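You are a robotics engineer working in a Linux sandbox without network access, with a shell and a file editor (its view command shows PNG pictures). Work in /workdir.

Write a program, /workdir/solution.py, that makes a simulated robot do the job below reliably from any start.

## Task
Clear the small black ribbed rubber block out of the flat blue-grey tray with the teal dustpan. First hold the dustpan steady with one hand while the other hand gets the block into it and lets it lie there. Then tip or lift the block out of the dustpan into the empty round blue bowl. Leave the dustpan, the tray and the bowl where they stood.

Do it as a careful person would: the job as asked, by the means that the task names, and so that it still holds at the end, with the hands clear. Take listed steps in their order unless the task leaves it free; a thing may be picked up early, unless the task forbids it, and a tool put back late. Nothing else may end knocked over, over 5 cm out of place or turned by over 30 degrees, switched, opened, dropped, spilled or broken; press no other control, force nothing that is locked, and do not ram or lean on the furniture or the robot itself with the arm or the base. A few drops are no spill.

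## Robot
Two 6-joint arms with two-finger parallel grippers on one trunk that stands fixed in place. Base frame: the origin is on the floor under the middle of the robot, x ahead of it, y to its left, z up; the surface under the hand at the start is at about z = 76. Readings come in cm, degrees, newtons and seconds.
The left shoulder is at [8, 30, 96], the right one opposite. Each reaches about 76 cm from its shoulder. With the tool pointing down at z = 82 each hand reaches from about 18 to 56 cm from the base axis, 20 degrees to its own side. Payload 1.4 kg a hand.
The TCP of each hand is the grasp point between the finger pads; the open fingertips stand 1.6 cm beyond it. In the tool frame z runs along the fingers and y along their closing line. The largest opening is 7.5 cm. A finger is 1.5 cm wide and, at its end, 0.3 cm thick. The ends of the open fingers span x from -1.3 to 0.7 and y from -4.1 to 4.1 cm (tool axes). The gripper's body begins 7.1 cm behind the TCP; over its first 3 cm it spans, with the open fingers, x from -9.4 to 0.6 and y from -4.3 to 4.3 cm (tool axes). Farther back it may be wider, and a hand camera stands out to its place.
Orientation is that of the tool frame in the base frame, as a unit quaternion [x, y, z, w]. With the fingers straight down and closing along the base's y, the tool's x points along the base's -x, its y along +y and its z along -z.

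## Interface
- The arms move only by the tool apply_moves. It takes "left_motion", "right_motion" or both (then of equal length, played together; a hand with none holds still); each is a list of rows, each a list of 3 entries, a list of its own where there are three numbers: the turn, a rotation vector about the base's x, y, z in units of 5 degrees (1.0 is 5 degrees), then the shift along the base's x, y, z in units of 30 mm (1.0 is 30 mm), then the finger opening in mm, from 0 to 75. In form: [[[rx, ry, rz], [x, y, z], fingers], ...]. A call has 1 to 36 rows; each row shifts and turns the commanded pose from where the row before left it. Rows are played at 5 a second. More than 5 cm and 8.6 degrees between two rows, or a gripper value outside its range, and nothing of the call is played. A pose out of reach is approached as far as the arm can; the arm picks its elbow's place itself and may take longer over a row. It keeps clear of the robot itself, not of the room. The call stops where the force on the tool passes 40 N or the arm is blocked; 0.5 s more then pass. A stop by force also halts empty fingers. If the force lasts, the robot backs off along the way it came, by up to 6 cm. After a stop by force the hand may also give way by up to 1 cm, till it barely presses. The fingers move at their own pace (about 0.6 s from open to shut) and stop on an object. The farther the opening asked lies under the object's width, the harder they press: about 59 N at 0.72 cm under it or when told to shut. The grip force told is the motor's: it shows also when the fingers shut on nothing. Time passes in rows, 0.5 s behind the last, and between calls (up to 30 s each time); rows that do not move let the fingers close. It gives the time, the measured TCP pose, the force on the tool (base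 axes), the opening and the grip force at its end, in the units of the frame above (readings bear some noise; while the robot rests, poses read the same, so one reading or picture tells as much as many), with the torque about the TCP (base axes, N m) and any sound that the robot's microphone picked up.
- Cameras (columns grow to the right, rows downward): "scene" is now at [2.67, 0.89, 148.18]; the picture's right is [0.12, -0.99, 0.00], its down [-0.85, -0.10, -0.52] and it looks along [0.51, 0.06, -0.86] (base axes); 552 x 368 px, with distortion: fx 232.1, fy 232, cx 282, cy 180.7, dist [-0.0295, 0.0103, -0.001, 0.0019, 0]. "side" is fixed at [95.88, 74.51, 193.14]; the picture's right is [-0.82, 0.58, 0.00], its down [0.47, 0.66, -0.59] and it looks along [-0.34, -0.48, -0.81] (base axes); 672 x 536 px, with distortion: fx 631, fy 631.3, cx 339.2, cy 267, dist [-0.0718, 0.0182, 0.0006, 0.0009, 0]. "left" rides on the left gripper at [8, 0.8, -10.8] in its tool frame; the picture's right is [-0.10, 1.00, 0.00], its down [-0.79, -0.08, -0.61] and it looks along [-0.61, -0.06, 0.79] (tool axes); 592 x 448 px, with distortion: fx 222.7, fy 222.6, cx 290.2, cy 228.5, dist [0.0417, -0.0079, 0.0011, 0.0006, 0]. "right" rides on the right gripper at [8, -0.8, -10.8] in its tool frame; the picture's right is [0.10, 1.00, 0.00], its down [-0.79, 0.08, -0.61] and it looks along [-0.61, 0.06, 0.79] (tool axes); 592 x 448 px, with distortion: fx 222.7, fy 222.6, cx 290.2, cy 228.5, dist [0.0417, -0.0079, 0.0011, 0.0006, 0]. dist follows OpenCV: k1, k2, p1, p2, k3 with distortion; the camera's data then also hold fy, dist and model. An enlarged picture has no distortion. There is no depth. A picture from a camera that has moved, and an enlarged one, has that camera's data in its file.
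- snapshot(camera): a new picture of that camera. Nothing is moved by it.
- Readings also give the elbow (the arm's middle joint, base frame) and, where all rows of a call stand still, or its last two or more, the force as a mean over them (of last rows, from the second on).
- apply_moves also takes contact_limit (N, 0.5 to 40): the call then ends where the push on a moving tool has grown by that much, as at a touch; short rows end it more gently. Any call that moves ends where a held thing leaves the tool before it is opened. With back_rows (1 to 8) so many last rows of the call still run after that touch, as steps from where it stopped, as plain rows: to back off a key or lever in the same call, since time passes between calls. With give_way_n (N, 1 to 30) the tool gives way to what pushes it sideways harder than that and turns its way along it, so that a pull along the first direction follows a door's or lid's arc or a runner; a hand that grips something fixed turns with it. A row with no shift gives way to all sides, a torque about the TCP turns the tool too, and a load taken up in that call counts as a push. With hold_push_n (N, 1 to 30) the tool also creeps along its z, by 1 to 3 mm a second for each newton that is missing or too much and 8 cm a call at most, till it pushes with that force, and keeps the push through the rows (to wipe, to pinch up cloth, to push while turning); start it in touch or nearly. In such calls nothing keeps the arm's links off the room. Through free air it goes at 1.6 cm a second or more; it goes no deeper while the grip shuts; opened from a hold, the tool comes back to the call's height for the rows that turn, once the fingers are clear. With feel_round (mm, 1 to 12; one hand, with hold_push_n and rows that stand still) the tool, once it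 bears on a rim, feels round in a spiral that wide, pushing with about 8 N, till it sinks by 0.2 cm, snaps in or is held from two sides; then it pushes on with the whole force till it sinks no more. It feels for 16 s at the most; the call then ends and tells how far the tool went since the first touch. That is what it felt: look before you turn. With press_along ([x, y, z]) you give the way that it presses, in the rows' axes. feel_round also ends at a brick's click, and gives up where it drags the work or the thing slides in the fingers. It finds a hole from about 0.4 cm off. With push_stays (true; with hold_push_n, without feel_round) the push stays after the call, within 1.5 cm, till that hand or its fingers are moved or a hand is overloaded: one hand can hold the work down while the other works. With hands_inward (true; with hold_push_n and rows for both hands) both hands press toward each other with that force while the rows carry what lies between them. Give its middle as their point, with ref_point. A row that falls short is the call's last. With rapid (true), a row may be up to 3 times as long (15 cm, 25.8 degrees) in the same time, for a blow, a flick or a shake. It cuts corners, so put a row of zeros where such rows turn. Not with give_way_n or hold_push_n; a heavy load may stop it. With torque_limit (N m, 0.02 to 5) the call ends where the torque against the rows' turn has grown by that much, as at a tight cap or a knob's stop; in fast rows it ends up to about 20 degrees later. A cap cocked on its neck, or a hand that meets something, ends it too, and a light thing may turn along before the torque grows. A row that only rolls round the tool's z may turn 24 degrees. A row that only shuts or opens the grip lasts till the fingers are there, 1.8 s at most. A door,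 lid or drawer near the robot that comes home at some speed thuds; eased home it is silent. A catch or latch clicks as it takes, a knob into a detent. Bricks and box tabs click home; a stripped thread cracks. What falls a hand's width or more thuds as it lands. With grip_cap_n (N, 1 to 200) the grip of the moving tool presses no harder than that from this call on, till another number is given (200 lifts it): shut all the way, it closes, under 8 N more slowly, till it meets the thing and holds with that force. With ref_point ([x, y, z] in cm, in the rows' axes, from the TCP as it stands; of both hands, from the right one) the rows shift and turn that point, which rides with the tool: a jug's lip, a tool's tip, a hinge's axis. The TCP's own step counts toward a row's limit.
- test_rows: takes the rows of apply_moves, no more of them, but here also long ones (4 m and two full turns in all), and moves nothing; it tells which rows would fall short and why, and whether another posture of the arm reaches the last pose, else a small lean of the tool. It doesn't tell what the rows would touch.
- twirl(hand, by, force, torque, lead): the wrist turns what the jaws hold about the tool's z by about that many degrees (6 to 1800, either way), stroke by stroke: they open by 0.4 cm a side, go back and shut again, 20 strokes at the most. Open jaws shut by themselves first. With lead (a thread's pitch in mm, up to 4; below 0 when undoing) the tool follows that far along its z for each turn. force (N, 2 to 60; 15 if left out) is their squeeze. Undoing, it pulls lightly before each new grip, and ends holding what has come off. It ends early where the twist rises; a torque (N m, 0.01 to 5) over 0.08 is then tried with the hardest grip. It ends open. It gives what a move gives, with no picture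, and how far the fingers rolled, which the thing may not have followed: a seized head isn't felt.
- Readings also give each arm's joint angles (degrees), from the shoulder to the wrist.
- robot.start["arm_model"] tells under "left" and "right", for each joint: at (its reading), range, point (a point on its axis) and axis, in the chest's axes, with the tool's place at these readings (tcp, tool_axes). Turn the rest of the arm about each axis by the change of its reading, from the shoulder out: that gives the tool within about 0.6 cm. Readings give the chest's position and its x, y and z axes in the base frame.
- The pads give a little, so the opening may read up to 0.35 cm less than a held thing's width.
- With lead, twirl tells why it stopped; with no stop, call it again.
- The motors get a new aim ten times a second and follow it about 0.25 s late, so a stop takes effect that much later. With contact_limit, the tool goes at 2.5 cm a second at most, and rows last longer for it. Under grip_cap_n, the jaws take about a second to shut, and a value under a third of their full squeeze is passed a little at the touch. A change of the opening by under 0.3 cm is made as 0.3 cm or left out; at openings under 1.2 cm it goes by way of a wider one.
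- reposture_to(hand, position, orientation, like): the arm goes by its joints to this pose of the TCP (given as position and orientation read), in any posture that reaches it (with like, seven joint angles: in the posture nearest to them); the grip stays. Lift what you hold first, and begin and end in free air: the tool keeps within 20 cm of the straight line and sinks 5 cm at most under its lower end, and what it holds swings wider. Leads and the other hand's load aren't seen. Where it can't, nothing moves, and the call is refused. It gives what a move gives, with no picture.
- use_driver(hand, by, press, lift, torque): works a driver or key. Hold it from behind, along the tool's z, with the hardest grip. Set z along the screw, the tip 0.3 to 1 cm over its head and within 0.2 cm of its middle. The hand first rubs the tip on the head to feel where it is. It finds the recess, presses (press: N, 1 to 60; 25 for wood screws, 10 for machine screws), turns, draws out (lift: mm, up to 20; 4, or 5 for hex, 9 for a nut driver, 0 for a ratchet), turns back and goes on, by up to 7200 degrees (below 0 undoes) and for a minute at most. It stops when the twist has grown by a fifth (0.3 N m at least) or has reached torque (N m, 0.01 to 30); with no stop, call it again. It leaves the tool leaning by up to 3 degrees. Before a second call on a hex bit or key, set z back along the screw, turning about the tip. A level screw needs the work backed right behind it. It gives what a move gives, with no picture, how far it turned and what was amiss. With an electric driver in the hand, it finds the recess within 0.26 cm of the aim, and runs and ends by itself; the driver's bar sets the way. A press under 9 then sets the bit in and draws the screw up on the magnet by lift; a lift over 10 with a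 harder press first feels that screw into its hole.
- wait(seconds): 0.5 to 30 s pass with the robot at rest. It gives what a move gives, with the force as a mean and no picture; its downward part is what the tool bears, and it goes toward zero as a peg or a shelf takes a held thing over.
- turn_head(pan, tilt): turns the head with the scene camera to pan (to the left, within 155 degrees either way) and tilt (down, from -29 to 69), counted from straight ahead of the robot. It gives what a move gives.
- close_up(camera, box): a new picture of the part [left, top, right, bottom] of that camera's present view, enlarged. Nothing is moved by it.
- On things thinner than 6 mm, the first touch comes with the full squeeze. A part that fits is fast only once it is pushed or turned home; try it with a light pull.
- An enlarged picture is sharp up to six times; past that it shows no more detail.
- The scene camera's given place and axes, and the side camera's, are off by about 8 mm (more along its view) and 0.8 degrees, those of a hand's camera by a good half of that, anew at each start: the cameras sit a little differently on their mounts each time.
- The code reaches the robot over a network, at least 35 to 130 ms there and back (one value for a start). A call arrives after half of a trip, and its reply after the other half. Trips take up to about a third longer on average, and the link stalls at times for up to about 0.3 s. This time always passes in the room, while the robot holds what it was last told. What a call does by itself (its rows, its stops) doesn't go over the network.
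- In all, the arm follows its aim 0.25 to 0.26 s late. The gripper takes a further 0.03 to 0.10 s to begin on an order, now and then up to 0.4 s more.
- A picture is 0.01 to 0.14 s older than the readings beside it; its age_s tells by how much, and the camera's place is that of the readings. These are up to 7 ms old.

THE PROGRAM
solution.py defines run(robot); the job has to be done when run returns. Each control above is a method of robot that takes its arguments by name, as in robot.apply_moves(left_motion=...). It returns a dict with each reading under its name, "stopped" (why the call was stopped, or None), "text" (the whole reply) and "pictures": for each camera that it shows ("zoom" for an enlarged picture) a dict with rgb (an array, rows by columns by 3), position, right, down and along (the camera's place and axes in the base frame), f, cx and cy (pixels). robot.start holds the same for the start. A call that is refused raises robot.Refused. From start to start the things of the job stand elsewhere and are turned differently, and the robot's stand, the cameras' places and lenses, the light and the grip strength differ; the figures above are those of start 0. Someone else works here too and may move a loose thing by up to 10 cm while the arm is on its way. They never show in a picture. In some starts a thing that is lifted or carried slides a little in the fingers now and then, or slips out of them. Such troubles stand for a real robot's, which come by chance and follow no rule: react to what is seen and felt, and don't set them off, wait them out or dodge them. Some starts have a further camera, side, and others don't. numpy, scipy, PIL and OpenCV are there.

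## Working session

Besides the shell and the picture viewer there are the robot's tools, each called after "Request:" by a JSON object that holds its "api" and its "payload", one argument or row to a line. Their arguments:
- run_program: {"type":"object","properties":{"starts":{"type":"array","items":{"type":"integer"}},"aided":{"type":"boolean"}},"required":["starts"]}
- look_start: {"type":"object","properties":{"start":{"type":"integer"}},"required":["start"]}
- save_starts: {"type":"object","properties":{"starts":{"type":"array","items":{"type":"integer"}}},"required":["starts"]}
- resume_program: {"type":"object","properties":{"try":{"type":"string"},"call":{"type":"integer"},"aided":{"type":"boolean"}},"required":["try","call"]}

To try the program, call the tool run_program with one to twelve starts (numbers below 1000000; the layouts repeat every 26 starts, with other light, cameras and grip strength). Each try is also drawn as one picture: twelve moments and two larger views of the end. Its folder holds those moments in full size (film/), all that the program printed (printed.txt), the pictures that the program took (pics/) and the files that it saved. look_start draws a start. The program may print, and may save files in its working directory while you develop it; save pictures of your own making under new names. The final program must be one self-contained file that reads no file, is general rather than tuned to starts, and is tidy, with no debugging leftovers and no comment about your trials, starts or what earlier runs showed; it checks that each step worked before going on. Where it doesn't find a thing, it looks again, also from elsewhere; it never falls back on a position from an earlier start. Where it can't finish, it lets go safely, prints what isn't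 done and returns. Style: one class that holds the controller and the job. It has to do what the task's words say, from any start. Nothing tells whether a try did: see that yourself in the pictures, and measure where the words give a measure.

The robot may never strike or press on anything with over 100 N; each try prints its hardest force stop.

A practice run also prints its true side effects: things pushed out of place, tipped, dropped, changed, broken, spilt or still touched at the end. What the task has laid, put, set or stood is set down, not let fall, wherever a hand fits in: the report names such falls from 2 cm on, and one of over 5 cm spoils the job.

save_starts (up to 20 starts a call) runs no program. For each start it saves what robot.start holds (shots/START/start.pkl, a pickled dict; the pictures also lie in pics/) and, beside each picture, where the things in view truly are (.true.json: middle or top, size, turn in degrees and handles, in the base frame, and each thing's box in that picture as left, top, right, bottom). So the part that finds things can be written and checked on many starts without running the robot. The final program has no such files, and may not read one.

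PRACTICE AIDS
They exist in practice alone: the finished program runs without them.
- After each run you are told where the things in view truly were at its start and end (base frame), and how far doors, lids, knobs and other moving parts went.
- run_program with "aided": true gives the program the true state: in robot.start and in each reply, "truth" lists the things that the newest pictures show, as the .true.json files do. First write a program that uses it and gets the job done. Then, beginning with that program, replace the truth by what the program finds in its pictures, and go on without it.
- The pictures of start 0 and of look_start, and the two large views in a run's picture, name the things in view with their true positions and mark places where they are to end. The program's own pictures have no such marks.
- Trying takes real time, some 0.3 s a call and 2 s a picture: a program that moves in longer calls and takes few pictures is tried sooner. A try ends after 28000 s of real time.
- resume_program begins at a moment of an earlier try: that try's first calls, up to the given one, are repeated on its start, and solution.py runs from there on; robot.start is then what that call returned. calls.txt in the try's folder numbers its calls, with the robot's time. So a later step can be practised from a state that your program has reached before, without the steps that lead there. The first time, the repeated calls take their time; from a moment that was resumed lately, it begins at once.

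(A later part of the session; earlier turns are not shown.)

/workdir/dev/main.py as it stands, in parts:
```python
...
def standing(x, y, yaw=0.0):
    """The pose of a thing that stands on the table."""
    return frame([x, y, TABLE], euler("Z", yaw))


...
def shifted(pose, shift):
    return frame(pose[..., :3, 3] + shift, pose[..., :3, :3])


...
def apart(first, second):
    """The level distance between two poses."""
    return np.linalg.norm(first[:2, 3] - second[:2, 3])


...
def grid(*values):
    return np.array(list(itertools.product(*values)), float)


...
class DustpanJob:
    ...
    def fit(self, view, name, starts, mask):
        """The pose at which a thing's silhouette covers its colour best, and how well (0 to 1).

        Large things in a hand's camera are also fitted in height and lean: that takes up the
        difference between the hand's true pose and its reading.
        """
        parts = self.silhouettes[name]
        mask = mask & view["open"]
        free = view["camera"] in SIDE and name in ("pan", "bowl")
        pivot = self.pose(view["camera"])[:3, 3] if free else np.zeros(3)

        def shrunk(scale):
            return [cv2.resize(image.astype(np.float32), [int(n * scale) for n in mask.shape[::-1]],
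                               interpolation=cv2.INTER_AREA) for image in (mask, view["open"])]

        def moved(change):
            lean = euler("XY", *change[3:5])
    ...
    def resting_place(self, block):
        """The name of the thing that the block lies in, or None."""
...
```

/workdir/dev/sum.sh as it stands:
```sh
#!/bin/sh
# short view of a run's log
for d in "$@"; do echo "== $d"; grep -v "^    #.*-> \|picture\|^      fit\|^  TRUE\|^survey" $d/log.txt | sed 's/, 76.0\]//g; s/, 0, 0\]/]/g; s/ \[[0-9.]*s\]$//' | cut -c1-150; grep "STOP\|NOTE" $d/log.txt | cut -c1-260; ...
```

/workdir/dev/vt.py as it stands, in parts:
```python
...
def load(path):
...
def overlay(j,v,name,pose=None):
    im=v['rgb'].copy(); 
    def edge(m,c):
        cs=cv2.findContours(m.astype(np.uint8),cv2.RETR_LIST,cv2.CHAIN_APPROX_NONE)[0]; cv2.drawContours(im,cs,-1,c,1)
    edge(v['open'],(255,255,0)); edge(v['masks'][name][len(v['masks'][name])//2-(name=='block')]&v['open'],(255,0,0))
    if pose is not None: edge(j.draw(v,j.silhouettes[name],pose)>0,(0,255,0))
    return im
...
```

```bash
cd /workdir && grep -n -B3 -A6 "TRUE bowl \[5[6-9]" runs/012_start3/log.txt | cut -c1-170 | head -50; dev/sum.sh runs/012_start3 runs/012_start24
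```

```text
111-survey(left (pan bowl block)) = None [0.7s]
112-plan_take(left (bowl . . 13.00)) = (G(c4.1 [51.6, -7.7, 77.3] y21 p-10 r-20) 4.60) [1.0s]
113-    #61 t108.2 l n22 d[20.9, -45.6, -10.6]  -> [49.21, -5.11, 85.69] off[0.3, 0.5, 0.3] F[-13.1, 7.9, -1.5] w4.62/0.1 
114:  TRUE bowl [59.7, 24.1, 80.6] -96.0 0 [76.0, 85.3]
115-    #62 picture left
116-refind(left block [51.6, -7.7, 76.0]@[21, 0, 0]) = [49.9, -9.9, 76.0]@[15, 0, 0] [0.5s]
117-    #63 t110.0 l n3 d[-1.1, -3.2, -3.1]  -> [48.23, -8.58, 82.75] off[0.5, 0.2, 0.4] F[-11.7, 9.9, 0.4] w4.62/0.0 
118-    #64 picture left
119-refind(left block [49.9, -9.9, 76.0]@[15, 0, 0]) = [50.2, -9.6, 76.0]@[15, 0, 0] [0.4s]
120-    #65 t111.5 l n2 d[1.5, -0.9, -1.8]  -> [49.52, -9.56, 80.75] off[0.3, 0.2, 0.2] F[-11.2, 8.6, 1.1] w4.62/0.1 
== runs/012_start3
  things {'pan': '[58.6, -7.8@[0]', 'bowl': '[54.1, 24.5@[0]', 'tray': '[60.7, -34.4@[-1]', 'block': '[54.7, -30.0@[91]'}
plan_pan() = (G(c2.0 [46.5, -7.7, 80.8] y-0 p-20 r-4) [-11.0, 6.0, 0.0] [4.5, -5.0, 1.3] 20)
refind(left pan [58.6, -7.8@[0]) = [56.0, -10.7, 77.3]@[-5, -2, -2]
grip_pan(G(c2.0 [46.5, -7.7, 80.8] y-0 p-20 r-4) 2.50) = False
  things {'pan': '[58.6, -7.8@[0]', 'bowl': '[54.1, 24.5@[13]', 'tray': '[60.7, -34.4@[0]', 'block': '[54.7, -30.1@[92]'}
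plan_pan() = (G(c2.0 [46.6, -7.7, 80.8] y-0 p-20 r-4) [-11.0, 6.0, 0.0] [4.5, -5.0, 1.3] 20)
refind(left pan [58.6, -7.8@[0]) = [56.0, -10.7, 77.3]@[-5, -3, -1]
grip_pan(G(c2.0 [46.6, -7.7, 80.8] y-0 p-20 r-4) 3.50) = False
  things {'pan': '[58.6, -7.8@[0]', 'bowl': '[54.1, 24.5@[15]', 'tray': '[60.7, -34.4@[0]', 'block': '[54.7, -30.1@[92]'}
plan_pan() = (G(c2.0 [46.6, -7.7, 80.8] y-0 p-20 r-4) [-11.0, 6.0, 0.0] [4.5, -5.0, 1.3] 20)
refind(left pan [58.6, -7.8@[0]) = [56.0, -10.7, 77.3]@[-5, -2, -2]
refind(left pan [56.0, -10.7, 77.3]@[-5, -2, -2]) = [56.0, -10.7, 77.6]@[-5, -2, -2]
grip_pan(G(c2.0 [46.6, -7.7, 80.8] y-0 p-20 r-4) 4.50) = True
slide_pan([-11.0, 6.0, 0.0]) = None
plan_take(right (pan . [20.0, 10.0, 30.0, 200.0, 190.0, 210.0] 8.00)) = (G(c1.0 [54.7, -30.1, 77.3] y272 p-10 r0) 4.60)
refind(right block [54.7, -30.1@[92]) = [54.7, -30.5@[91]
refind(right block [54.7, -30.5@[91]) = [54.5, -30.6@[90]
touch_down(right [54.5, -30.2, 78.0]@[90, 10, 180]) = True
plan_lay G(c0.6 [51.9, -8.0, 77.3] y20 p-10 r8)
refind(right pan [47.5, -1.4@[-1]) = [46.8, -0.8, 76.4]@[-1, -1, 1]
touch_down(right [50.8, -7.6, 78.4]@[-161, 12, 171]) = True
refind(right block [51.2, -7.3@[20]) = [51.7, -7.5@[20]
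lay_block(right (pan . [20.0, 10.0, 30.0, 200.0, 190.0, 210.0] 8.00) -10.00 3.50) = True
  things {'pan': '[47.3, -1.2@[-1]', 'bowl': '[54.1, 24.5@[33]', 'block': '[51.6, -7.7@[21]'}
plan_take(left (bowl . . 13.00)) = (G(c4.1 [51.6, -7.7, 77.3] y21 p-10 r-20) 4.60)
refind(left block [51.6, -7.7@[21]) = [49.9, -9.9@[15]
refind(left block [49.9, -9.9@[15]) = [50.2, -9.6@[15]
touch_down(left [49.7, -9.5, 78.0]@[-161, 9, -160]) = True
plan_lay G(c1.0 [55.6, 25.4, 77.5] y300 p-5 r8)
refind(left bowl [54.1, 24.5@[33]) = [60.1, 24.4, 77.2]@[33, -2, -1]
plan_lay G(c1.8 [61.5, 25.3, 77.5] y270 p-5 r12)
refind(left bowl [60.1, 24.4@[33]) = [60.8, 24.7, 77.3]@[33, 0, -2]
touch_down(left [62.0, 26.1, 79.6]@[89, 6, 167]) = True
refind(left block [62.1, 25.7@[-90]) = [64.0, 25.7@[-89]
lay_block(left (bowl . . 13.00) -10.00 3.50) = True
  things {'pan': '[47.3, -1.2@[0]'}
refind(left pan [47.3, -1.2@[0]) = [44.6, -4.2, 77.0]@[-5, -2, -1]
grip_pan(G(c3.7 [38.5, -1.1, 80.5] y-0 p-30 r0) 3.50) = False
  things {'pan': '[47.3, -1.2@[-1]'}
refind(left pan [47.3, -1.2@[-1]) = [44.6, -4.2, 77.0]@[-5, -2, -1]
refind(left pan [44.6, -4.2, 77.0]@[-5, -2, -1]) = [44.6, -4.1, 77.1]@[-5, -1, -1]
grip_pan(G(c3.7 [38.5, -1.1, 80.5] y-1 p-30 r0) 4.50) = True
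slide_pan([11.3, -6.6, 0.0] 0.18) = None
  things {'pan': '[58.6, -8.4@[-1]'}
== runs/012_start24
  things {'pan': '[69.7, -3.3@[-172]', 'bowl': '[53.4, 30.7@[90]', 'tray': '[60.5, -34.4@[179]', 'block': '[54.5, -30.0@[89]'}
plan_pan() = (G(c5.0 [59.1, 7.6, 77.8] y8 p-40 r0) [-14.4, 2.0, 0.0] [6.0, 2.5, 1.3] 160)
refind(left pan [69.7, -3.3@[-172]) = [69.3, -2.8, 75.9]@[-171, -2, 1]
refind(left pan [69.3, -2.8, 75.9]@[-171, -2, 1]) = [69.5, -2.6, 75.8]@[-171, -2, 2]
grip_pan(G(c5.0 [59.1, 7.6, 77.8] y8 p-40 r0) 2.50) = True
slide_pan([-14.4, 2.0, 0.0]) = None
plan_take(right (pan . [160.0, 150.0, 170.0, 340.0, 330.0, 350.0] 8.00)) = (G(c0.6 [54.5, -30.0, 77.3] y89 p-5 r0) 4.60)
refind(right block [54.5, -30.0@[89]) = [54.4, -29.5@[92]
refind(right block [54.4, -29.5@[92]) = [54.4, -29.5@[92]
touch_down(right [54.5, -29.9, 78.1]@[-88, 5, 180]) = True
plan_lay G(c0.2 [49.7, -4.4, 77.3] y340 p-5 r4)
refind(right pan [55.3, -1.1@[-172]) = [54.3, 0.0, 75.9]@[-170]
touch_down(right [48.5, -3.4, 78.0]@[162, 5, 176]) = True
refind(right block [48.8, -3.5@[-20]) = [49.1, -3.1@[-18]
lay_block(right (pan . [160.0, 150.0, 170.0, 340.0, 330.0, 350.0] 8.00) -5.00 3.50) = True
  things {'pan': '[55.1, -0.9@[-173]', 'bowl': '[53.4, 30.7@[90]', 'block': '[49.8, -3.8@[159]'}
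plan_take(left (bowl . . 13.00)) = (G(c2.4 [49.8, -3.8, 77.3] y339 p-20 r0) 4.60)
refind(left block [49.8, -3.8@[159]) = [49.3, -3.9@[160]
refind(left block [49.3, -3.9@[160]) = [49.4, -3.9@[160]
touch_down(left [48.8, -3.7, 77.9]@[160, 20, 180]) = True
plan_lay G(c1.9 [54.9, 31.6, 77.5] y0 p-10 r4)
refind(left bowl [53.4, 30.7@[90]) = [52.5, 30.6, 75.8]@[90, 1, 1]
touch_down(left [53.6, 31.4, 78.0]@[179, 9, 177]) = True
refind(left block [54.0, 31.4@[0]) = [53.3, 31.0@[1]
lay_block(left (bowl . . 13.00) -20.00 3.50) = True
  things {'pan': '[55.4, -1.2@[-173]'}
refind(left pan [55.4, -1.2@[-173]) = [55.1, -0.7, 75.8]@[-171, -2, 1]
refind(left pan [55.1, -0.7, 75.8]@[-171, -2, 1]) = [55.5, -0.7, 75.8]@[-172, -2, 1]
grip_pan(G(c4.9 [45.0, 9.9, 77.8] y7 p-40 r0) 3.50) = True
slide_pan([14.2, -2.1, 0.0] 0.84) = None
  things {'pan': '[69.2, -4.3@[-174]'}
```

View /workdir/runs/012_start3/film.png

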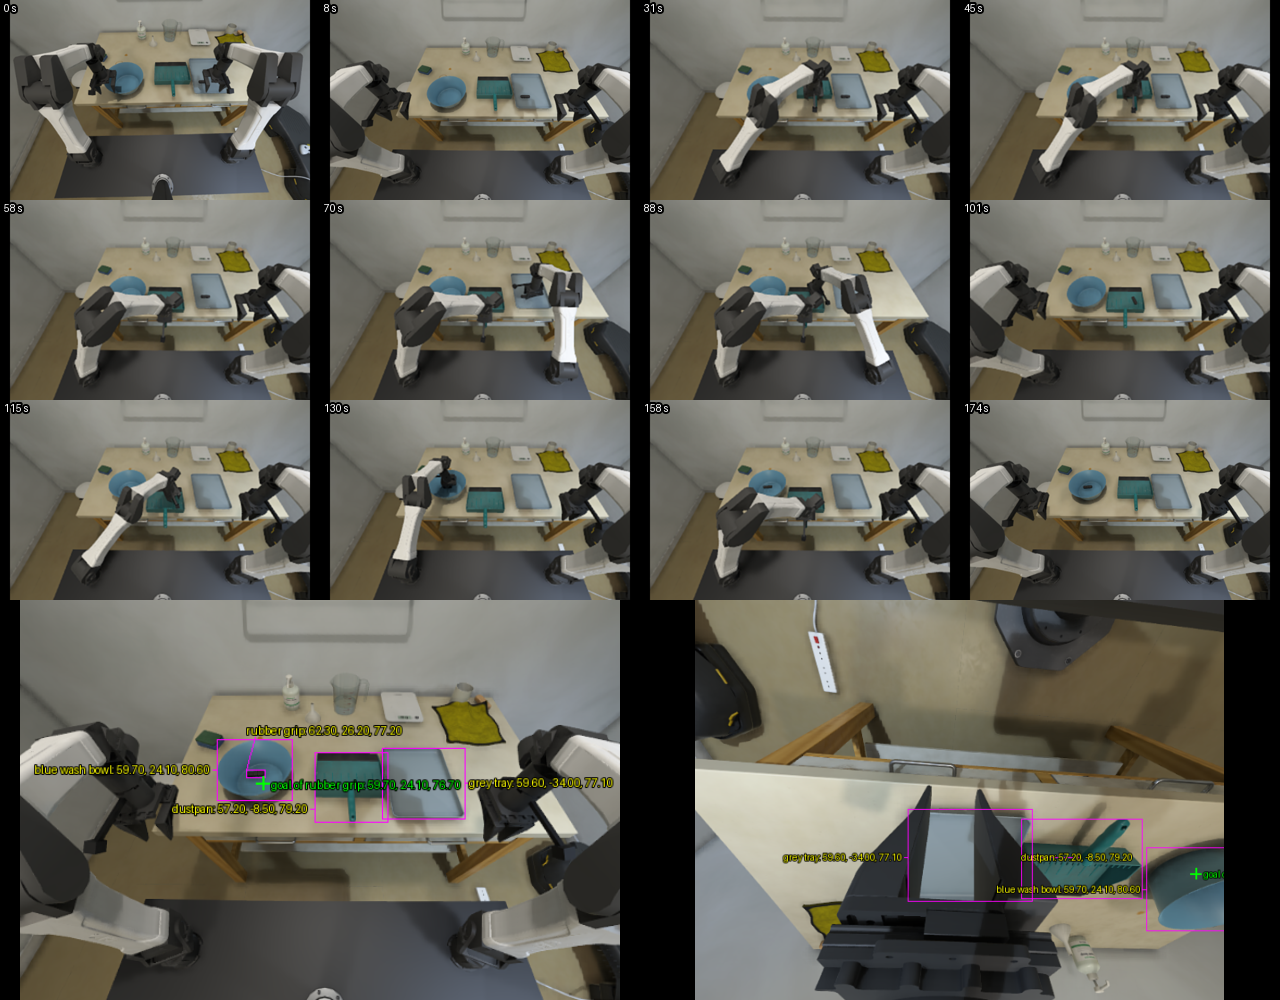

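```bash
cd /workdir && sed -n '120,160p' runs/012_start3/log.txt | cut -c1-150; grep -h "^touch_down" -B4 runs/012_start{0,8,24}/log.txt | grep -v TRUE | grep "touch_down\|d\[0.0, 0.0, [12]" | cut -c1-130; grep -h "STOP\|NOTE" runs/012*/log.txt | cut -c1-250
```

```text
    #65 t111.5 l n2 d[1.5, -0.9, -1.8]  -> [49.52, -9.56, 80.75] off[0.3, 0.2, 0.2] F[-11.2, 8.6, 1.1] w4.62/0.1 
    #66 t112.3 l n1 d[0.1, 0.0, -0.6]  -> [49.74, -9.67, 80.77] off[0.4, 0.0, 0.8] F[-7.8, 5.5, 1.7] w4.62/0.0 
    #67 t113.1 l n1 d[0.0, 0.0, -0.6]  -> [49.74, -9.69, 80.09] off[0.4, 0.0, 0.7] F[1.9, -0.9, 2.0] w4.62/0.1 
    #68 t113.9 l n1 d[-0.0, 0.1, -0.6]  -> [49.65, -9.58, 79.39] off[0.4, 0.0, 0.6] F[9.6, -8.4, 2.1] w4.59/0.0 
    #69 t114.7 l n1 d[0.0, 0.0, -0.6]  -> [49.64, -9.57, 79.35] off[0.3, -0.0, 1.2] F[7.8, -6.4, 5.3] w4.62/0.1 
    #70 t115.5 l n1 d[0.0, 0.0, -0.6]  -> [49.58, -9.55, 79.26] off[0.3, -0.0, 1.7] F[-6.4, 4.8, 5.0] w4.62/0.1 
    #71 t116.3 l n1 d[0.0, 0.0, 1.4]  -> [49.58, -9.56, 79.37] off[0.3, -0.0, 0.4] F[-5.6, 4.5, 1.3] w4.59/0.1 
touch_down(left [49.7, -9.5, 78.0]@[-161, 9, -160]) = True [0.0s]
    #72 t117.7 l n3 d[0.0, 0.0, 0.0] {'grip_cap_n': 200} -> [49.63, -9.59, 79.49] off[0.3, -0.1, 0.5] F[-2.8, 2.2, 1.4] w1.88/57.0 
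  TRUE block [50.9, -8.6, 77.3] 22.0 7 [76.3, 78.2]
    #73 t119.5 l n6 d[-1.7, 2.1, 8.4]  -> [47.55, -7.53, 86.47] off[-0.1, -0.1, -0.9] F[1.1, -1.0, -0.7] w1.88/56.7 
  TRUE block [48.8, -6.8, 84.1] 22.0 6 [83.2, 85.0]
plan_lay G(c1.0 [55.6, 25.4, 77.5] y300 p-5 r8)
    #74 t123.1 l n14 d[5.5, 33.2, 3.7]  -> [53.57, 25.63, 91.41] off[0.4, -0.1, 0.3] F[-5.5, -0.3, -0.1] w1.85/56.3 
  TRUE block [53.8, 25.5, 89.4] -54.0 17 [88.2, 90.7]
    #75 picture left
      fit bowl ([60.1, 24.4, 77.2]@[33, -2, -1] 0.96)
refind(left bowl [54.1, 24.5, 76.0]@[33, 0, 0]) = [60.1, 24.4, 77.2]@[33, -2, -1] [0.1s]
plan_lay G(c1.8 [61.5, 25.3, 77.5] y270 p-5 r12)
    #76 t125.2 l n5 d[5.5, 1.0, -0.2]  -> [58.78, 26.82, 91.22] off[0.1, 0.0, 0.3] F[0.9, 0.1, 0.7] w1.85/56.2 
  TRUE block [58.7, 26.6, 89.0] -84.0 20 [87.7, 90.2]
    #77 picture left
      fit bowl ([60.8, 24.7, 77.3]@[33, 0, -2] 0.97)
refind(left bowl [60.1, 24.4, 76.0]@[33, 0, 0]) = [60.8, 24.7, 77.3]@[33, 0, -2] [0.1s]
    #78 t126.8 l n4 d[1.8, -0.1, -5.9]  -> [60.5, 26.67, 85.6] off[0.0, -0.0, 0.5] F[1.0, -0.2, 1.6] w1.85/56.2 
    #79 t128.0 l n3 d[1.5, -0.6, -4.0]  -> [62.08, 26.37, 81.27] off[0.1, 0.2, 0.2] F[-13.2, 0.8, -0.3] w1.85/56.4 
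    #80 t128.8 l n1 d[-0.1, -0.2, -0.6]  -> [62.24, 26.22, 81.15] off[0.3, 0.3, 0.7] F[2.9, -0.7, 1.1] w1.85/56.5 
    #81 t129.6 l n1 d[0.0, 0.0, -0.6]  -> [62.25, 26.2, 80.62] off[0.4, 0.3, 0.8] F[0.6, -0.4, 1.3] w1.85/55.9 
    #82 t130.4 l n1 d[-0.2, -0.1, -0.6]  -> [62.06, 26.21, 79.79] off[0.4, 0.4, 0.6] F[9.9, -1.0, 2.5] w1.85/56.2 
    #83 t131.2 l n1 d[-0.1, -0.1, -0.6]  -> [62.08, 26.17, 79.64] off[0.4, 0.4, 1.0] F[11.5, -1.4, 5.1] w1.85/55.5 
    #84 t132.0 l n1 d[-0.1, -0.1, -0.6]  -> [62.1, 26.15, 79.6] off[0.5, 0.5, 1.6] F[10.6, -0.9, 5.9] w1.85/56.6 
    #85 t132.8 l n1 d[0.0, 0.0, -0.6]  -> [62.15, 26.12, 79.54] off[0.6, 0.4, 2.1] F[7.3, -0.3, 7.2] w1.85/55.8 
    #86 t133.6 l n1 d[0.0, 0.0, 1.4]  -> [62.11, 26.11, 79.69] off[0.5, 0.4, 0.9] F[7.8, -0.6, 2.4] w1.85/55.7 
touch_down(left [62.0, 26.1, 79.6]@[89, 6, 167]) = True [0.0s]
    #87 t134.9 l n3 d[0.0, 0.0, 0.0]  -> [62.07, 26.07, 79.64] off[0.5, 0.4, 0.8] F[-1.9, 0.3, 1.0] w3.14/0.0 
    #88 t137.1 l n8 d[-2.6, 1.8, 13.8]  -> [59.04, 27.42, 91.59] off[0.0, -0.0, -1.1] F[4.8, -0.2, -0.5] w3.14/0.2 
  TRUE block [62.3, 26.2, 77.2] -84.0 0 [76.4, 78.0]
    #89 picture left
refind(left block [62.1, 25.7, 76.0]@[-90, 0, 0]) = [64.0, 25.7, 76.0]@[-89, 0, 0] [0.1s]
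lay_block(left (bowl . . 13.00) -10.00 3.50) = True [0.9s]
    #90 t141.0 l n15 d[-31.0, 12.5, 3.3]  -> [28.15, 39.91, 95.89] off[0.1, -0.1, -0.1] F[4.9, 0.9, 1.8] w3.14/0.1 
    #29 t40.9 r n1 d[0.0, 0.0, 1.4]  -> [48.64, -24.89, 77.92] off[0.0, 0.1, 0.3] F[-0.2, 1.2, 1.6] w4.61/0.1 
touch_down(right [48.7, -24.9, 78.1]@[-90, 0, -180]) = True [0.0s]
    #44 t60.6 r n1 d[0.0, 0.0, 1.4]  -> [54.34, -7.41, 78.23] off[0.2, 0.3, 0.3] F[-5.9, -1.9, 1.2] w1.8/59.4 
touch_down(right [54.3, -7.5, 78.0]@[112, 0, 177]) = True [0.0s]
    #64 t92.4 l n1 d[0.0, 0.0, 1.4]  -> [54.64, -6.47, 78.29] off[0.4, -0.1, 0.7] F[-6.8, 4.8, 1.1] w4.7/0.1 
touch_down(left [54.4, -6.2, 77.8]@[106, 30, 175]) = True [0.0s]
    #77 t107.7 l n1 d[0.0, 0.0, 1.4]  -> [54.18, 28.68, 78.22] off[0.6, 0.1, 0.2] F[1.2, 1.7, 1.0] w1.8/59.2 
touch_down(left [53.7, 28.7, 77.8]@[165, 24, 180]) = True [0.0s]
    #24 t35.0 r n1 d[0.0, 0.0, 1.4]  -> [59.63, -24.46, 79.61] off[-0.2, -0.2, -0.1] F[-7.5, -0.9, -0.9] w4.59/0.1 
touch_down(right [59.6, -24.4, 78.0]@[-87, 10, -172]) = True [0.0s]
    #37 t49.9 r n2 d[0.0, 0.0, 2.6]  -> [54.11, -0.69, 80.49] off[-0.0, 0.1, 0.7] F[-11.7, -5.7, -0.7] w1.77/51.7 
touch_down(right [54.4, -0.7, 79.2]@[-174, 17, 159]) = True [0.0s]
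    #58 t80.9 l n1 d[0.0, 0.0, 1.4]  -> [53.43, 0.86, 78.07] off[0.5, -0.5, 1.1] F[-2.0, 0.4, 2.8] w4.56/0.1 
touch_down(left [53.1, 1.1, 78.0]@[-166, 15, -168]) = True [0.0s]
    #68 t93.1 l n1 d[0.0, 0.0, 1.4]  -> [57.81, 29.15, 79.17] off[0.2, -0.0, 0.1] F[-4.5, -1.0, -0.1] w1.89/51.7 
touch_down(left [57.3, 29.1, 77.6]@[149, 8, 174]) = True [0.0s]
    #27 t38.5 r n1 d[0.0, 0.0, 1.4]  -> [54.45, -29.87, 78.12] off[0.2, -0.1, 1.0] F[-0.3, 0.0, 2.3] w4.59/0.1 
touch_down(right [54.5, -29.9, 78.1]@[-88, 5, 180]) = True [0.0s]
    #40 t54.4 r n1 d[0.0, 0.0, 1.4]  -> [48.48, -3.31, 78.28] off[0.3, 0.2, 0.7] F[4.8, 2.4, 2.6] w1.8/57.8 
touch_down(right [48.5, -3.4, 78.0]@[162, 5, 176]) = True [0.0s]
    #61 t85.4 l n1 d[0.0, 0.0, 1.4]  -> [49.2, -3.91, 78.06] off[0.5, -0.5, 0.9] F[-3.0, 1.8, 2.4] w4.72/0.1 
touch_down(left [48.8, -3.7, 77.9]@[160, 20, 180]) = True [0.0s]
    #73 t100.2 l n1 d[0.0, 0.0, 1.4]  -> [53.87, 31.48, 78.67] off[0.6, 0.0, 0.7] F[-2.0, -0.8, 2.5] w1.81/57.1 
touch_down(left [53.6, 31.4, 78.0]@[179, 9, 177]) = True [0.0s]
    #32 t48.4 r n25 d[4.1, 16.9, -0.3]  -> [49.61, -13.0, 91.85] off[-3.1, -4.9, 5.8] F[-6.1, -2.7, -0.9] w1.82/58.3  NOTE right hand out of reach, approached as far as the arm can=row 18 (row 18: the arm would meet the other arm; short by 0.4 cm and
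```

```bash
cd /workdir && sed -n '/^plan_take(right/,/^lay_block(right/p;/^plan_take(left/,/^lay_block(left/p' runs/012_start8/log.txt | grep -v "picture\|^      fit" | cut -c1-135; echo; sed -n '/^plan_pan/p;/^slide_pan/p;/#30 /,/#37 /p' runs/012_start0/log.txt | cut -c1-300
```

```text
plan_take(right (pan . [20.0, 10.0, 30.0, 200.0, 190.0, 210.0] 8.00)) = (G(c2.3 [58.9, -24.3, 77.3] y90 p-10 r-8) 4.60) [0.2s]
    #16 t29.4 r n15 d[29.7, 13.9, -10.2]  -> [57.68, -26.18, 86.3] off[0.0, -0.1, 0.5] F[-11.5, -0.9, -2.0] w4.59/0.0 
refind(right block [58.9, -24.3, 76.0]@[90, 0, 0]) = [59.9, -23.8, 76.0]@[91, 0, 0] [0.1s]
    #18 t30.6 r n2 d[1.5, 1.1, -3.4]  -> [58.94, -25.16, 82.85] off[-0.2, -0.1, 0.4] F[-11.3, -1.8, -0.1] w4.59/0.0 
refind(right block [59.9, -23.8, 76.0]@[91, 0, 0]) = [59.7, -24.0, 76.0]@[91, 0, 0] [0.3s]
    #20 t31.9 r n2 d[0.7, 0.8, -2.3]  -> [59.95, -24.37, 80.6] off[0.1, -0.1, 0.5] F[-13.5, -1.9, -0.5] w4.59/0.0 
    #21 t32.7 r n1 d[-0.2, -0.0, -0.6]  -> [59.3, -24.44, 78.83] off[-0.3, -0.1, -0.7] F[12.8, 1.0, -2.3] w4.59/0.1 
    #22 t33.5 r n1 d[0.2, 0.0, -0.6]  -> [59.53, -24.38, 78.97] off[-0.3, -0.1, 0.1] F[-10.9, -1.2, 0.5] w4.59/0.0 
    #23 t34.2 r n1 d[0.0, 0.0, -0.6]  -> [59.9, -24.31, 79.03] off[0.1, -0.0, 0.7] F[2.4, -0.1, 0.9] w4.59/0.0 
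    #24 t35.0 r n1 d[0.0, 0.0, 1.4]  -> [59.63, -24.46, 79.61] off[-0.2, -0.2, -0.1] F[-7.5, -0.9, -0.9] w4.59/0.1 
touch_down(right [59.6, -24.4, 78.0]@[-87, 10, -172]) = True [0.0s]
    #25 t36.6 r n3 d[0.0, 0.0, 0.0] {'grip_cap_n': 200} -> [59.68, -24.32, 79.98] off[-0.2, -0.1, 0.3] F[-7.0, 0.1, 0.2] w1.77/51.6 
    #26 t38.4 r n6 d[-1.1, -1.4, 8.6]  -> [58.65, -25.72, 87.85] off[-0.1, -0.1, -0.4] F[-0.7, -0.2, -1.4] w1.77/51.8 
  TRUE block [57.9, -26.1, 84.9] -88.0 1 [84.1, 85.8]
plan_lay G(c1.4 [53.7, -2.4, 77.3] y10 p-15 r16)
    #27 t41.8 r n14 d[-7.2, 20.5, -2.9]  -> [51.46, -5.39, 84.66] off[-0.1, -0.3, -0.7] F[10.9, 3.6, -0.1] w1.77/52.0 
  TRUE block [50.9, -5.9, 81.8] -172.0 15 [80.8, 82.9]
refind(right pan [50.6, 1.6, 76.0]@[0, 0, 0]) = [51.7, 3.6, 77.5]@[2, -2, 5] [0.2s]
    #29 t43.1 r n2 d[1.6, 2.4, -0.1]  -> [53.01, -2.93, 85.71] off[-0.1, -0.2, 0.4] F[-9.5, -4.8, -0.7] w1.77/51.9 
  TRUE block [52.7, -3.3, 82.8] -170.0 20 [81.5, 84.1]
    #30 t44.3 r n3 d[1.4, 2.2, -4.5]  -> [54.6, -0.56, 81.22] off[0.1, -0.0, 0.4] F[-14.3, -7.0, -0.6] w1.77/52.0 
  TRUE block [54.1, -1.0, 78.3] -170.0 21 [76.9, 79.7]
    #31 t45.0 r n1 d[-0.1, -0.1, -0.6]  -> [54.66, -0.55, 80.91] off[0.3, 0.1, 0.7] F[8.4, 3.5, -0.1] w1.77/52.4 
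  TRUE block [54.1, -1.0, 77.9] -170.0 21 [76.6, 79.3]
    #32 t45.8 r n1 d[-0.2, -0.1, -0.6]  -> [54.46, -0.57, 80.58] off[0.3, 0.1, 1.0] F[3.4, 0.8, 3.2] w1.77/52.0 
    #33 t46.6 r n1 d[-0.0, -0.1, -0.6]  -> [54.45, -0.59, 80.54] off[0.3, 0.2, 1.6] F[10.8, 3.7, 4.0] w1.77/52.0 
    #34 t47.4 r n1 d[0.0, 0.0, -0.6]  -> [54.44, -0.6, 80.45] off[0.3, 0.2, 2.1] F[4.4, 0.8, 5.6] w1.77/52.1 
    #35 t48.2 r n1 d[0.0, 0.0, -0.6]  -> [54.44, -0.61, 80.43] off[0.3, 0.2, 2.7] F[6.4, 1.5, 7.0] w1.77/52.2 
    #36 t49.0 r n1 d[0.0, 0.0, -0.6]  -> [54.44, -0.61, 80.33] off[0.3, 0.2, 3.2] F[0.2, -0.6, 8.0] w1.77/52.4 
    #37 t49.9 r n2 d[0.0, 0.0, 2.6]  -> [54.11, -0.69, 80.49] off[-0.0, 0.1, 0.7] F[-11.7, -5.7, -0.7] w1.77/51.7 
  TRUE block [53.6, -1.1, 77.6] -170.0 21 [76.3, 79.0]
touch_down(right [54.4, -0.7, 79.2]@[-174, 17, 159]) = True [0.0s]
    #38 t51.3 r n3 d[0.0, 0.0, 0.0]  -> [54.14, -0.67, 80.52] off[0.0, 0.1, 0.7] F[-2.5, -1.5, 1.0] w3.19/0.1 
  TRUE block [53.7, -0.8, 77.2] -171.0 0 [76.3, 78.0]
    #39 t53.2 r n6 d[-1.7, -2.9, 8.4]  -> [52.44, -3.64, 87.45] off[0.0, 0.1, -0.7] F[-1.1, 1.7, -0.8] w3.19/0.1 
refind(right block [54.9, -0.3, 76.0]@[10, 0, 0]) = [55.7, 2.0, 76.0]@[12, 0, 0] [0.3s]
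lay_block(right (pan . [20.0, 10.0, 30.0, 200.0, 190.0, 210.0] 8.00) -10.00 3.50) = True [0.6s]
plan_take(left (bowl . . 13.00)) = (G(c3.0 [53.8, -0.3, 77.3] y7 p-15 r-12) 4.60) [1.4s]
    #46 t71.7 l n20 d[23.0, -38.9, -10.5]  -> [50.89, 1.58, 86.06] off[-0.1, 0.4, 0.5] F[-10.7, 6.8, -2.1] w4.59/0.0 
refind(left block [53.8, -0.3, 76.0]@[7, 0, 0]) = [53.4, 1.0, 76.0]@[11, 0, 0] [0.3s]
    #48 t73.0 l n2 d[0.5, 0.2, -3.4]  -> [51.63, 1.31, 83.13] off[0.1, -0.1, 0.9] F[-3.5, 1.5, 1.4] w4.59/0.0 
refind(left block [53.4, 1.0, 76.0]@[11, 0, 0]) = [53.6, 1.0, 76.0]@[11, 0, 0] [0.3s]
    #50 t74.6 l n2 d[1.4, -0.2, -2.4]  -> [52.62, 0.98, 80.15] off[-0.4, -0.2, 0.4] F[-13.1, 7.6, 0.5] w4.59/0.1 
    #51 t75.4 l n1 d[0.3, 0.1, -0.6]  -> [52.93, 1.04, 79.59] off[-0.4, -0.2, 0.4] F[-7.4, 3.7, 0.4] w4.59/0.2 
    #52 t76.2 l n1 d[0.1, 0.0, -0.6]  -> [53.34, 1.0, 79.38] off[-0.1, -0.2, 0.8] F[-9.0, 3.5, 1.0] w4.59/0.0 
    #53 t77.0 l n1 d[-0.2, 0.0, -0.6]  -> [53.41, 0.93, 78.99] off[0.2, -0.3, 1.0] F[0.3, 0.4, 2.5] w4.59/0.1 
    #54 t77.7 l n1 d[-0.2, 0.1, -0.6]  -> [53.1, 1.09, 78.26] off[0.1, -0.3, 0.9] F[-0.1, -0.5, 0.7] w4.59/0.1 
    #55 t78.5 l n1 d[-0.0, -0.0, -0.6]  -> [53.14, 1.1, 78.07] off[0.2, -0.2, 1.3] F[-1.6, -0.8, 3.2] w4.59/0.1 
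    #56 t79.3 l n1 d[-0.0, -0.0, -0.6]  -> [53.17, 1.01, 78.09] off[0.2, -0.3, 1.9] F[1.8, -1.5, 4.3] w4.59/0.0 
    #57 t80.1 l n1 d[0.0, 0.0, -0.6]  -> [53.35, 0.9, 78.06] off[0.4, -0.4, 2.5] F[-1.1, 0.5, 5.6] w4.59/0.0 
    #58 t80.9 l n1 d[0.0, 0.0, 1.4]  -> [53.43, 0.86, 78.07] off[0.5, -0.5, 1.1] F[-2.0, 0.4, 2.8] w4.56/0.1 
touch_down(left [53.1, 1.1, 78.0]@[-166, 15, -168]) = True [0.0s]
    #59 t82.2 l n3 d[0.0, 0.0, 0.0] {'grip_cap_n': 200} -> [53.48, 0.81, 78.12] off[0.6, -0.5, 1.2] F[-0.8, 0.1, 2.8] w1.92/51.9 
  TRUE block [53.6, -0.2, 77.2] -172.0 2 [76.3, 78.0]
    #60 t84.0 l n6 d[-1.8, 0.8, 9.2]  -> [50.98, 2.07, 85.54] off[-0.1, -0.0, -0.6] F[9.3, -4.7, -1.5] w1.92/51.8 
  TRUE block [51.2, 1.2, 84.5] -172.0 2 [83.7, 85.4]
plan_lay G(c1.6 [57.8, 28.3, 77.5] y330 p-10 r8)
    #61 t87.2 l n11 d[3.5, 26.0, 4.8]  -> [54.58, 27.73, 91.38] off[0.0, -0.3, 0.5] F[-9.7, -0.4, -1.7] w1.92/52.3 
  TRUE block [55.0, 27.5, 90.0] 150.0 24 [88.7, 91.4]
refind(left bowl [56.2, 27.9, 76.0]@[16, 0, 0]) = [56.0, 28.5, 75.4]@[16, 2, 0] [0.1s]
    #63 t89.0 l n5 d[1.6, 1.3, -7.9]  -> [56.17, 29.13, 83.87] off[0.0, -0.2, 0.9] F[5.1, -0.3, 1.7] w1.89/52.0 
  TRUE block [56.6, 29.1, 82.5] 150.0 23 [81.0, 83.9]
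    #64 t90.0 l n2 d[1.1, -0.0, -3.6]  -> [56.98, 29.17, 79.76] off[-0.3, -0.1, 0.3] F[-6.3, -0.5, 0.6] w1.89/51.4 
  TRUE block [57.3, 29.1, 78.3] 150.0 23 [76.8, 79.8]
    #65 t90.7 l n1 d[0.2, -0.0, -0.6]  -> [57.22, 29.23, 79.26] off[-0.3, -0.0, 0.4] F[-7.3, -0.7, 1.1] w1.89/51.7 
  TRUE block [57.5, 29.2, 77.8] 150.0 23 [76.4, 79.3]
    #66 t91.5 l n1 d[0.1, -0.1, -0.6]  -> [57.32, 29.19, 79.24] off[-0.3, 0.0, 1.0] F[-9.4, 0.4, 2.1] w1.89/51.9 
    #67 t92.3 l n1 d[0.0, 0.0, -0.6]  -> [57.76, 29.13, 79.19] off[0.2, -0.0, 1.6] F[-1.9, -0.2, 3.0] w1.89/51.9 
  TRUE block [58.1, 29.1, 77.8] 150.0 23 [76.4, 79.2]
  TRUE bowl [56.8, 27.8, 80.6] 33.0 0 [76.0, 85.3]
    #68 t93.1 l n1 d[0.0, 0.0, 1.4]  -> [57.81, 29.15, 79.17] off[0.2, -0.0, 0.1] F[-4.5, -1.0, -0.1] w1.89/51.7 
touch_down(left [57.3, 29.1, 77.6]@[149, 8, 174]) = True [0.0s]
    #69 t94.5 l n3 d[0.0, 0.0, 0.0]  -> [57.6, 29.11, 79.48] off[0.0, -0.0, 0.5] F[-1.3, 0.3, 0.3] w3.19/0.1 
  TRUE block [58.0, 29.4, 77.2] 151.0 0 [76.4, 78.0]
    #70 t96.7 l n8 d[-2.3, -0.3, 13.7]  -> [54.85, 29.12, 91.15] off[-0.4, 0.3, -1.6] F[7.3, -0.3, -0.1] w3.19/0.0 
refind(left block [57.7, 29.0, 76.0]@[-30, 0, 0]) = [55.0, 30.1, 76.0]@[-27, 0, 0] [0.2s]
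lay_block(left (bowl . . 13.00) -15.00 3.50) = True [0.6s]

plan_pan() = (G(c2.3 [38.9, -3.1, 80.8] y-1 p-15 r4) [-3.6, 2.0, 0.0] [6.0, -5.0, 1.3] 120) [4.9s]
slide_pan([-3.6, 2.0, 0.0]) = None [0.0s]
    #30 t42.3 r n3 d[0.0, 0.0, 0.0] {'grip_cap_n': 200} -> [48.58, -24.95, 77.91] off[-0.0, 0.0, 0.3] F[-2.2, -0.4, 1.4] w1.82/59.0 
  TRUE block [48.6, -25.0, 77.2] -90.0 1 [76.4, 78.0]
    #31 t44.1 r n6 d[-0.0, -0.0, 8.8]  -> [48.13, -25.06, 85.63] off[-0.4, -0.1, -0.8] F[0.0, 0.0, -2.7] w1.82/59.1 
  TRUE block [48.1, -25.1, 84.9] -90.0 0 [84.0, 85.7]
plan_lay G(c1.5 [53.4, -8.2, 77.3] y290 p0 r4)
    #32 t48.4 r n25 d[4.1, 16.9, -0.3]  -> [49.61, -13.0, 91.85] off[-3.1, -4.9, 5.8] F[-6.1, -2.7, -0.9] w1.82/58.3  NOTE right hand out of reach, approached as far as the arm can=row 18 (row 18: the arm would meet the other arm; short by 0.4 cm and 3.0 degrees)
  TRUE block [49.4, -12.5, 91.0] 156.0 14 [89.5, 92.6]
plan_lay G(c1.4 [53.4, -8.2, 77.3] y290 p0 r4)
    #33 t51.9 r n14 d[3.1, 4.9, -5.8]  -> [52.83, -8.04, 86.58] off[0.2, 0.0, 0.5] F[-10.7, -3.8, -1.7] w1.8/58.7 
    #34 picture right
      fit pan ([48.3, -1.5, 75.9]@[2, 1, -1] 0.97)
refind(right pan [47.4, -1.6, 76.0]@[0, 0, 0]) = [48.3, -1.5, 75.9]@[2, 1, -1] [0.1s]
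    #35 t53.2 r n2 d[1.2, 0.5, -2.6]  -> [53.6, -7.69, 82.99] off[-0.3, -0.1, -0.5] F[-6.0, -3.1, -0.6] w1.8/59.1 
    #36 t54.2 r n2 d[0.7, 0.2, -2.8]  -> [54.81, -7.38, 81.14] off[0.2, 0.0, 0.4] F[1.6, 1.4, 1.5] w1.8/59.1 
    #37 t55.0 r n1 d[-0.3, -0.1, -0.6]  -> [54.41, -7.42, 79.83] off[0.1, 0.1, -0.3] F[-7.2, -3.5, -0.8] w1.8/58.8 
slide_pan([3.5, -2.1, 0.0] -0.53) = None [0.0s]
```

```bash
cd /workdir && sed -i 's/free = view\["camera"\] in SIDE and name in ("pan", "bowl")/free = view["camera"] in SIDE and name != "block"/' dev/main.py && cat > dev/tt.py <<'EOF'
import sys; sys.path.insert(0,'/workdir/dev')
from vt import *
ims=[]
for p in sys.argv[1:]:
    d=pickle.load(open(p,'rb'))
    if d['args']['camera']=='scene' or d['truth']['block']['centre'][2]>77.6: continue
    j,v,d=load(p); h=v['camera']; b=standing(*d['truth']['block']['centre'][:2])
    if apart(j.pose(h),b)>7 or j.pose(h)[2,3]>88.5: continue
    name=j.resting_place(b)
    if name is None: continue
    e=j.things[name]; m=v['masks'][name][0]
    if name!='tray': v['open']&=m|~v['tinted']
    pose,q=j.fit(v,name,[shifted(e,s) for s in grid(*[np.arange(-9, 10, 3)] * 2, [0])],m)
    rel=np.linalg.inv(e)@b
    print(p[5:],h,name,pose[:3,3].round(1),Rotation.from_matrix(pose[:3,:3]).as_euler('ZYX',degrees=True).round(),round(q,2),'dz at block %.1f'%((pose@rel)[2,3]-76))
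    if name=='tray': ims.append(cv2.resize(overlay(j,v,name,pose),(444,336)))
ims=ims[:9]
while len(ims)%3: ims.append(ims[0]*0)
cv2.imwrite('/tmp/o.png',np.vstack([np.hstack(ims[i:i+3]) for i in range(0,len(ims),3)])[...,::-1])
EOF
python dev/tt.py runs/01[12]*/shot_*.pkl
```

```text
011_start2/shot_017.pkl right tray [ 55.5 -35.3  76.3] [-3. -1. -0.] 0.95 dz at block 0.2
011_start2/shot_019.pkl right tray [ 55.5 -35.1  76.3] [-3. -1. -1.] 0.95 dz at block 0.1
011_start2/shot_054.pkl left pan [44.9 -5.5 76.2] [-0. -0. -1.] 0.98 dz at block 0.4
011_start2/shot_056.pkl left pan [44.8 -5.7 76.2] [-0. -0. -1.] 0.98 dz at block 0.4
012_start0/shot_019.pkl right tray [ 52.9 -28.4  75.8] [175.  -0.   2.] 0.92 dz at block -0.4
012_start0/shot_021.pkl right tray [ 53.1 -28.2  75.7] [174.  -0.   2.] 0.93 dz at block -0.4
012_start0/shot_054.pkl left pan [48.8 -0.9 76.1] [-2.  0.  0.] 0.98 dz at block 0.1
012_start0/shot_056.pkl left pan [48.9 -0.9 76.2] [-2. -0.  1.] 0.98 dz at block 0.1
012_start24/shot_017.pkl right tray [ 60.3 -33.3  75.9] [-178.    0.    1.] 0.96 dz at block -0.2
012_start24/shot_019.pkl right tray [ 60.5 -33.3  75.9] [-178.    0.    1.] 0.95 dz at block -0.1
012_start24/shot_043.pkl right pan [54.3  0.2 76. ] [-170.   -0.    0.] 0.97 dz at block -0.0
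012_start24/shot_050.pkl left pan [54.3 -0.6 75.9] [-171.   -2.    1.] 0.97 dz at block 0.2
012_start24/shot_052.pkl left pan [54.3 -0.6 75.9] [-171.   -2.    1.] 0.97 dz at block 0.2
012_start3/shot_028.pkl right tray [ 60.5 -34.2  77. ] [-0. -2. -1.] 0.93 dz at block 0.6
012_start3/shot_030.pkl right tray [ 60.3 -34.4  76.9] [-0. -2. -1.] 0.92 dz at block 0.6
012_start3/shot_055.pkl right pan [47.1 -1.1 76.5] [-0. -1.  1.] 0.96 dz at block 0.4
012_start3/shot_062.pkl left pan [45.2 -3.1 76.9] [-6. -2.  0.] 0.91 dz at block 1.0
012_start3/shot_064.pkl left pan [44.8 -3.  76.7] [ 1. -2.  1.] 0.89 dz at block 0.7
012_start8/shot_017.pkl right tray [ 65.7 -27.6  77.2] [-2. -4.  1.] 0.93 dz at block 0.8
012_start8/shot_019.pkl right tray [ 65.6 -28.   77.2] [ 0. -4.  1.] 0.96 dz at block 0.8
012_start8/shot_040.pkl right pan [51.9  3.4 77.4] [ 1. -1.  5.] 0.96 dz at block 1.3
012_start8/shot_047.pkl left pan [50.3  3.1 75.5] [2. 3. 2.] 0.96 dz at block -0.8
012_start8/shot_049.pkl left pan [50.6  3.2 75.4] [3. 2. 2.] 0.96 dz at block -0.8
```

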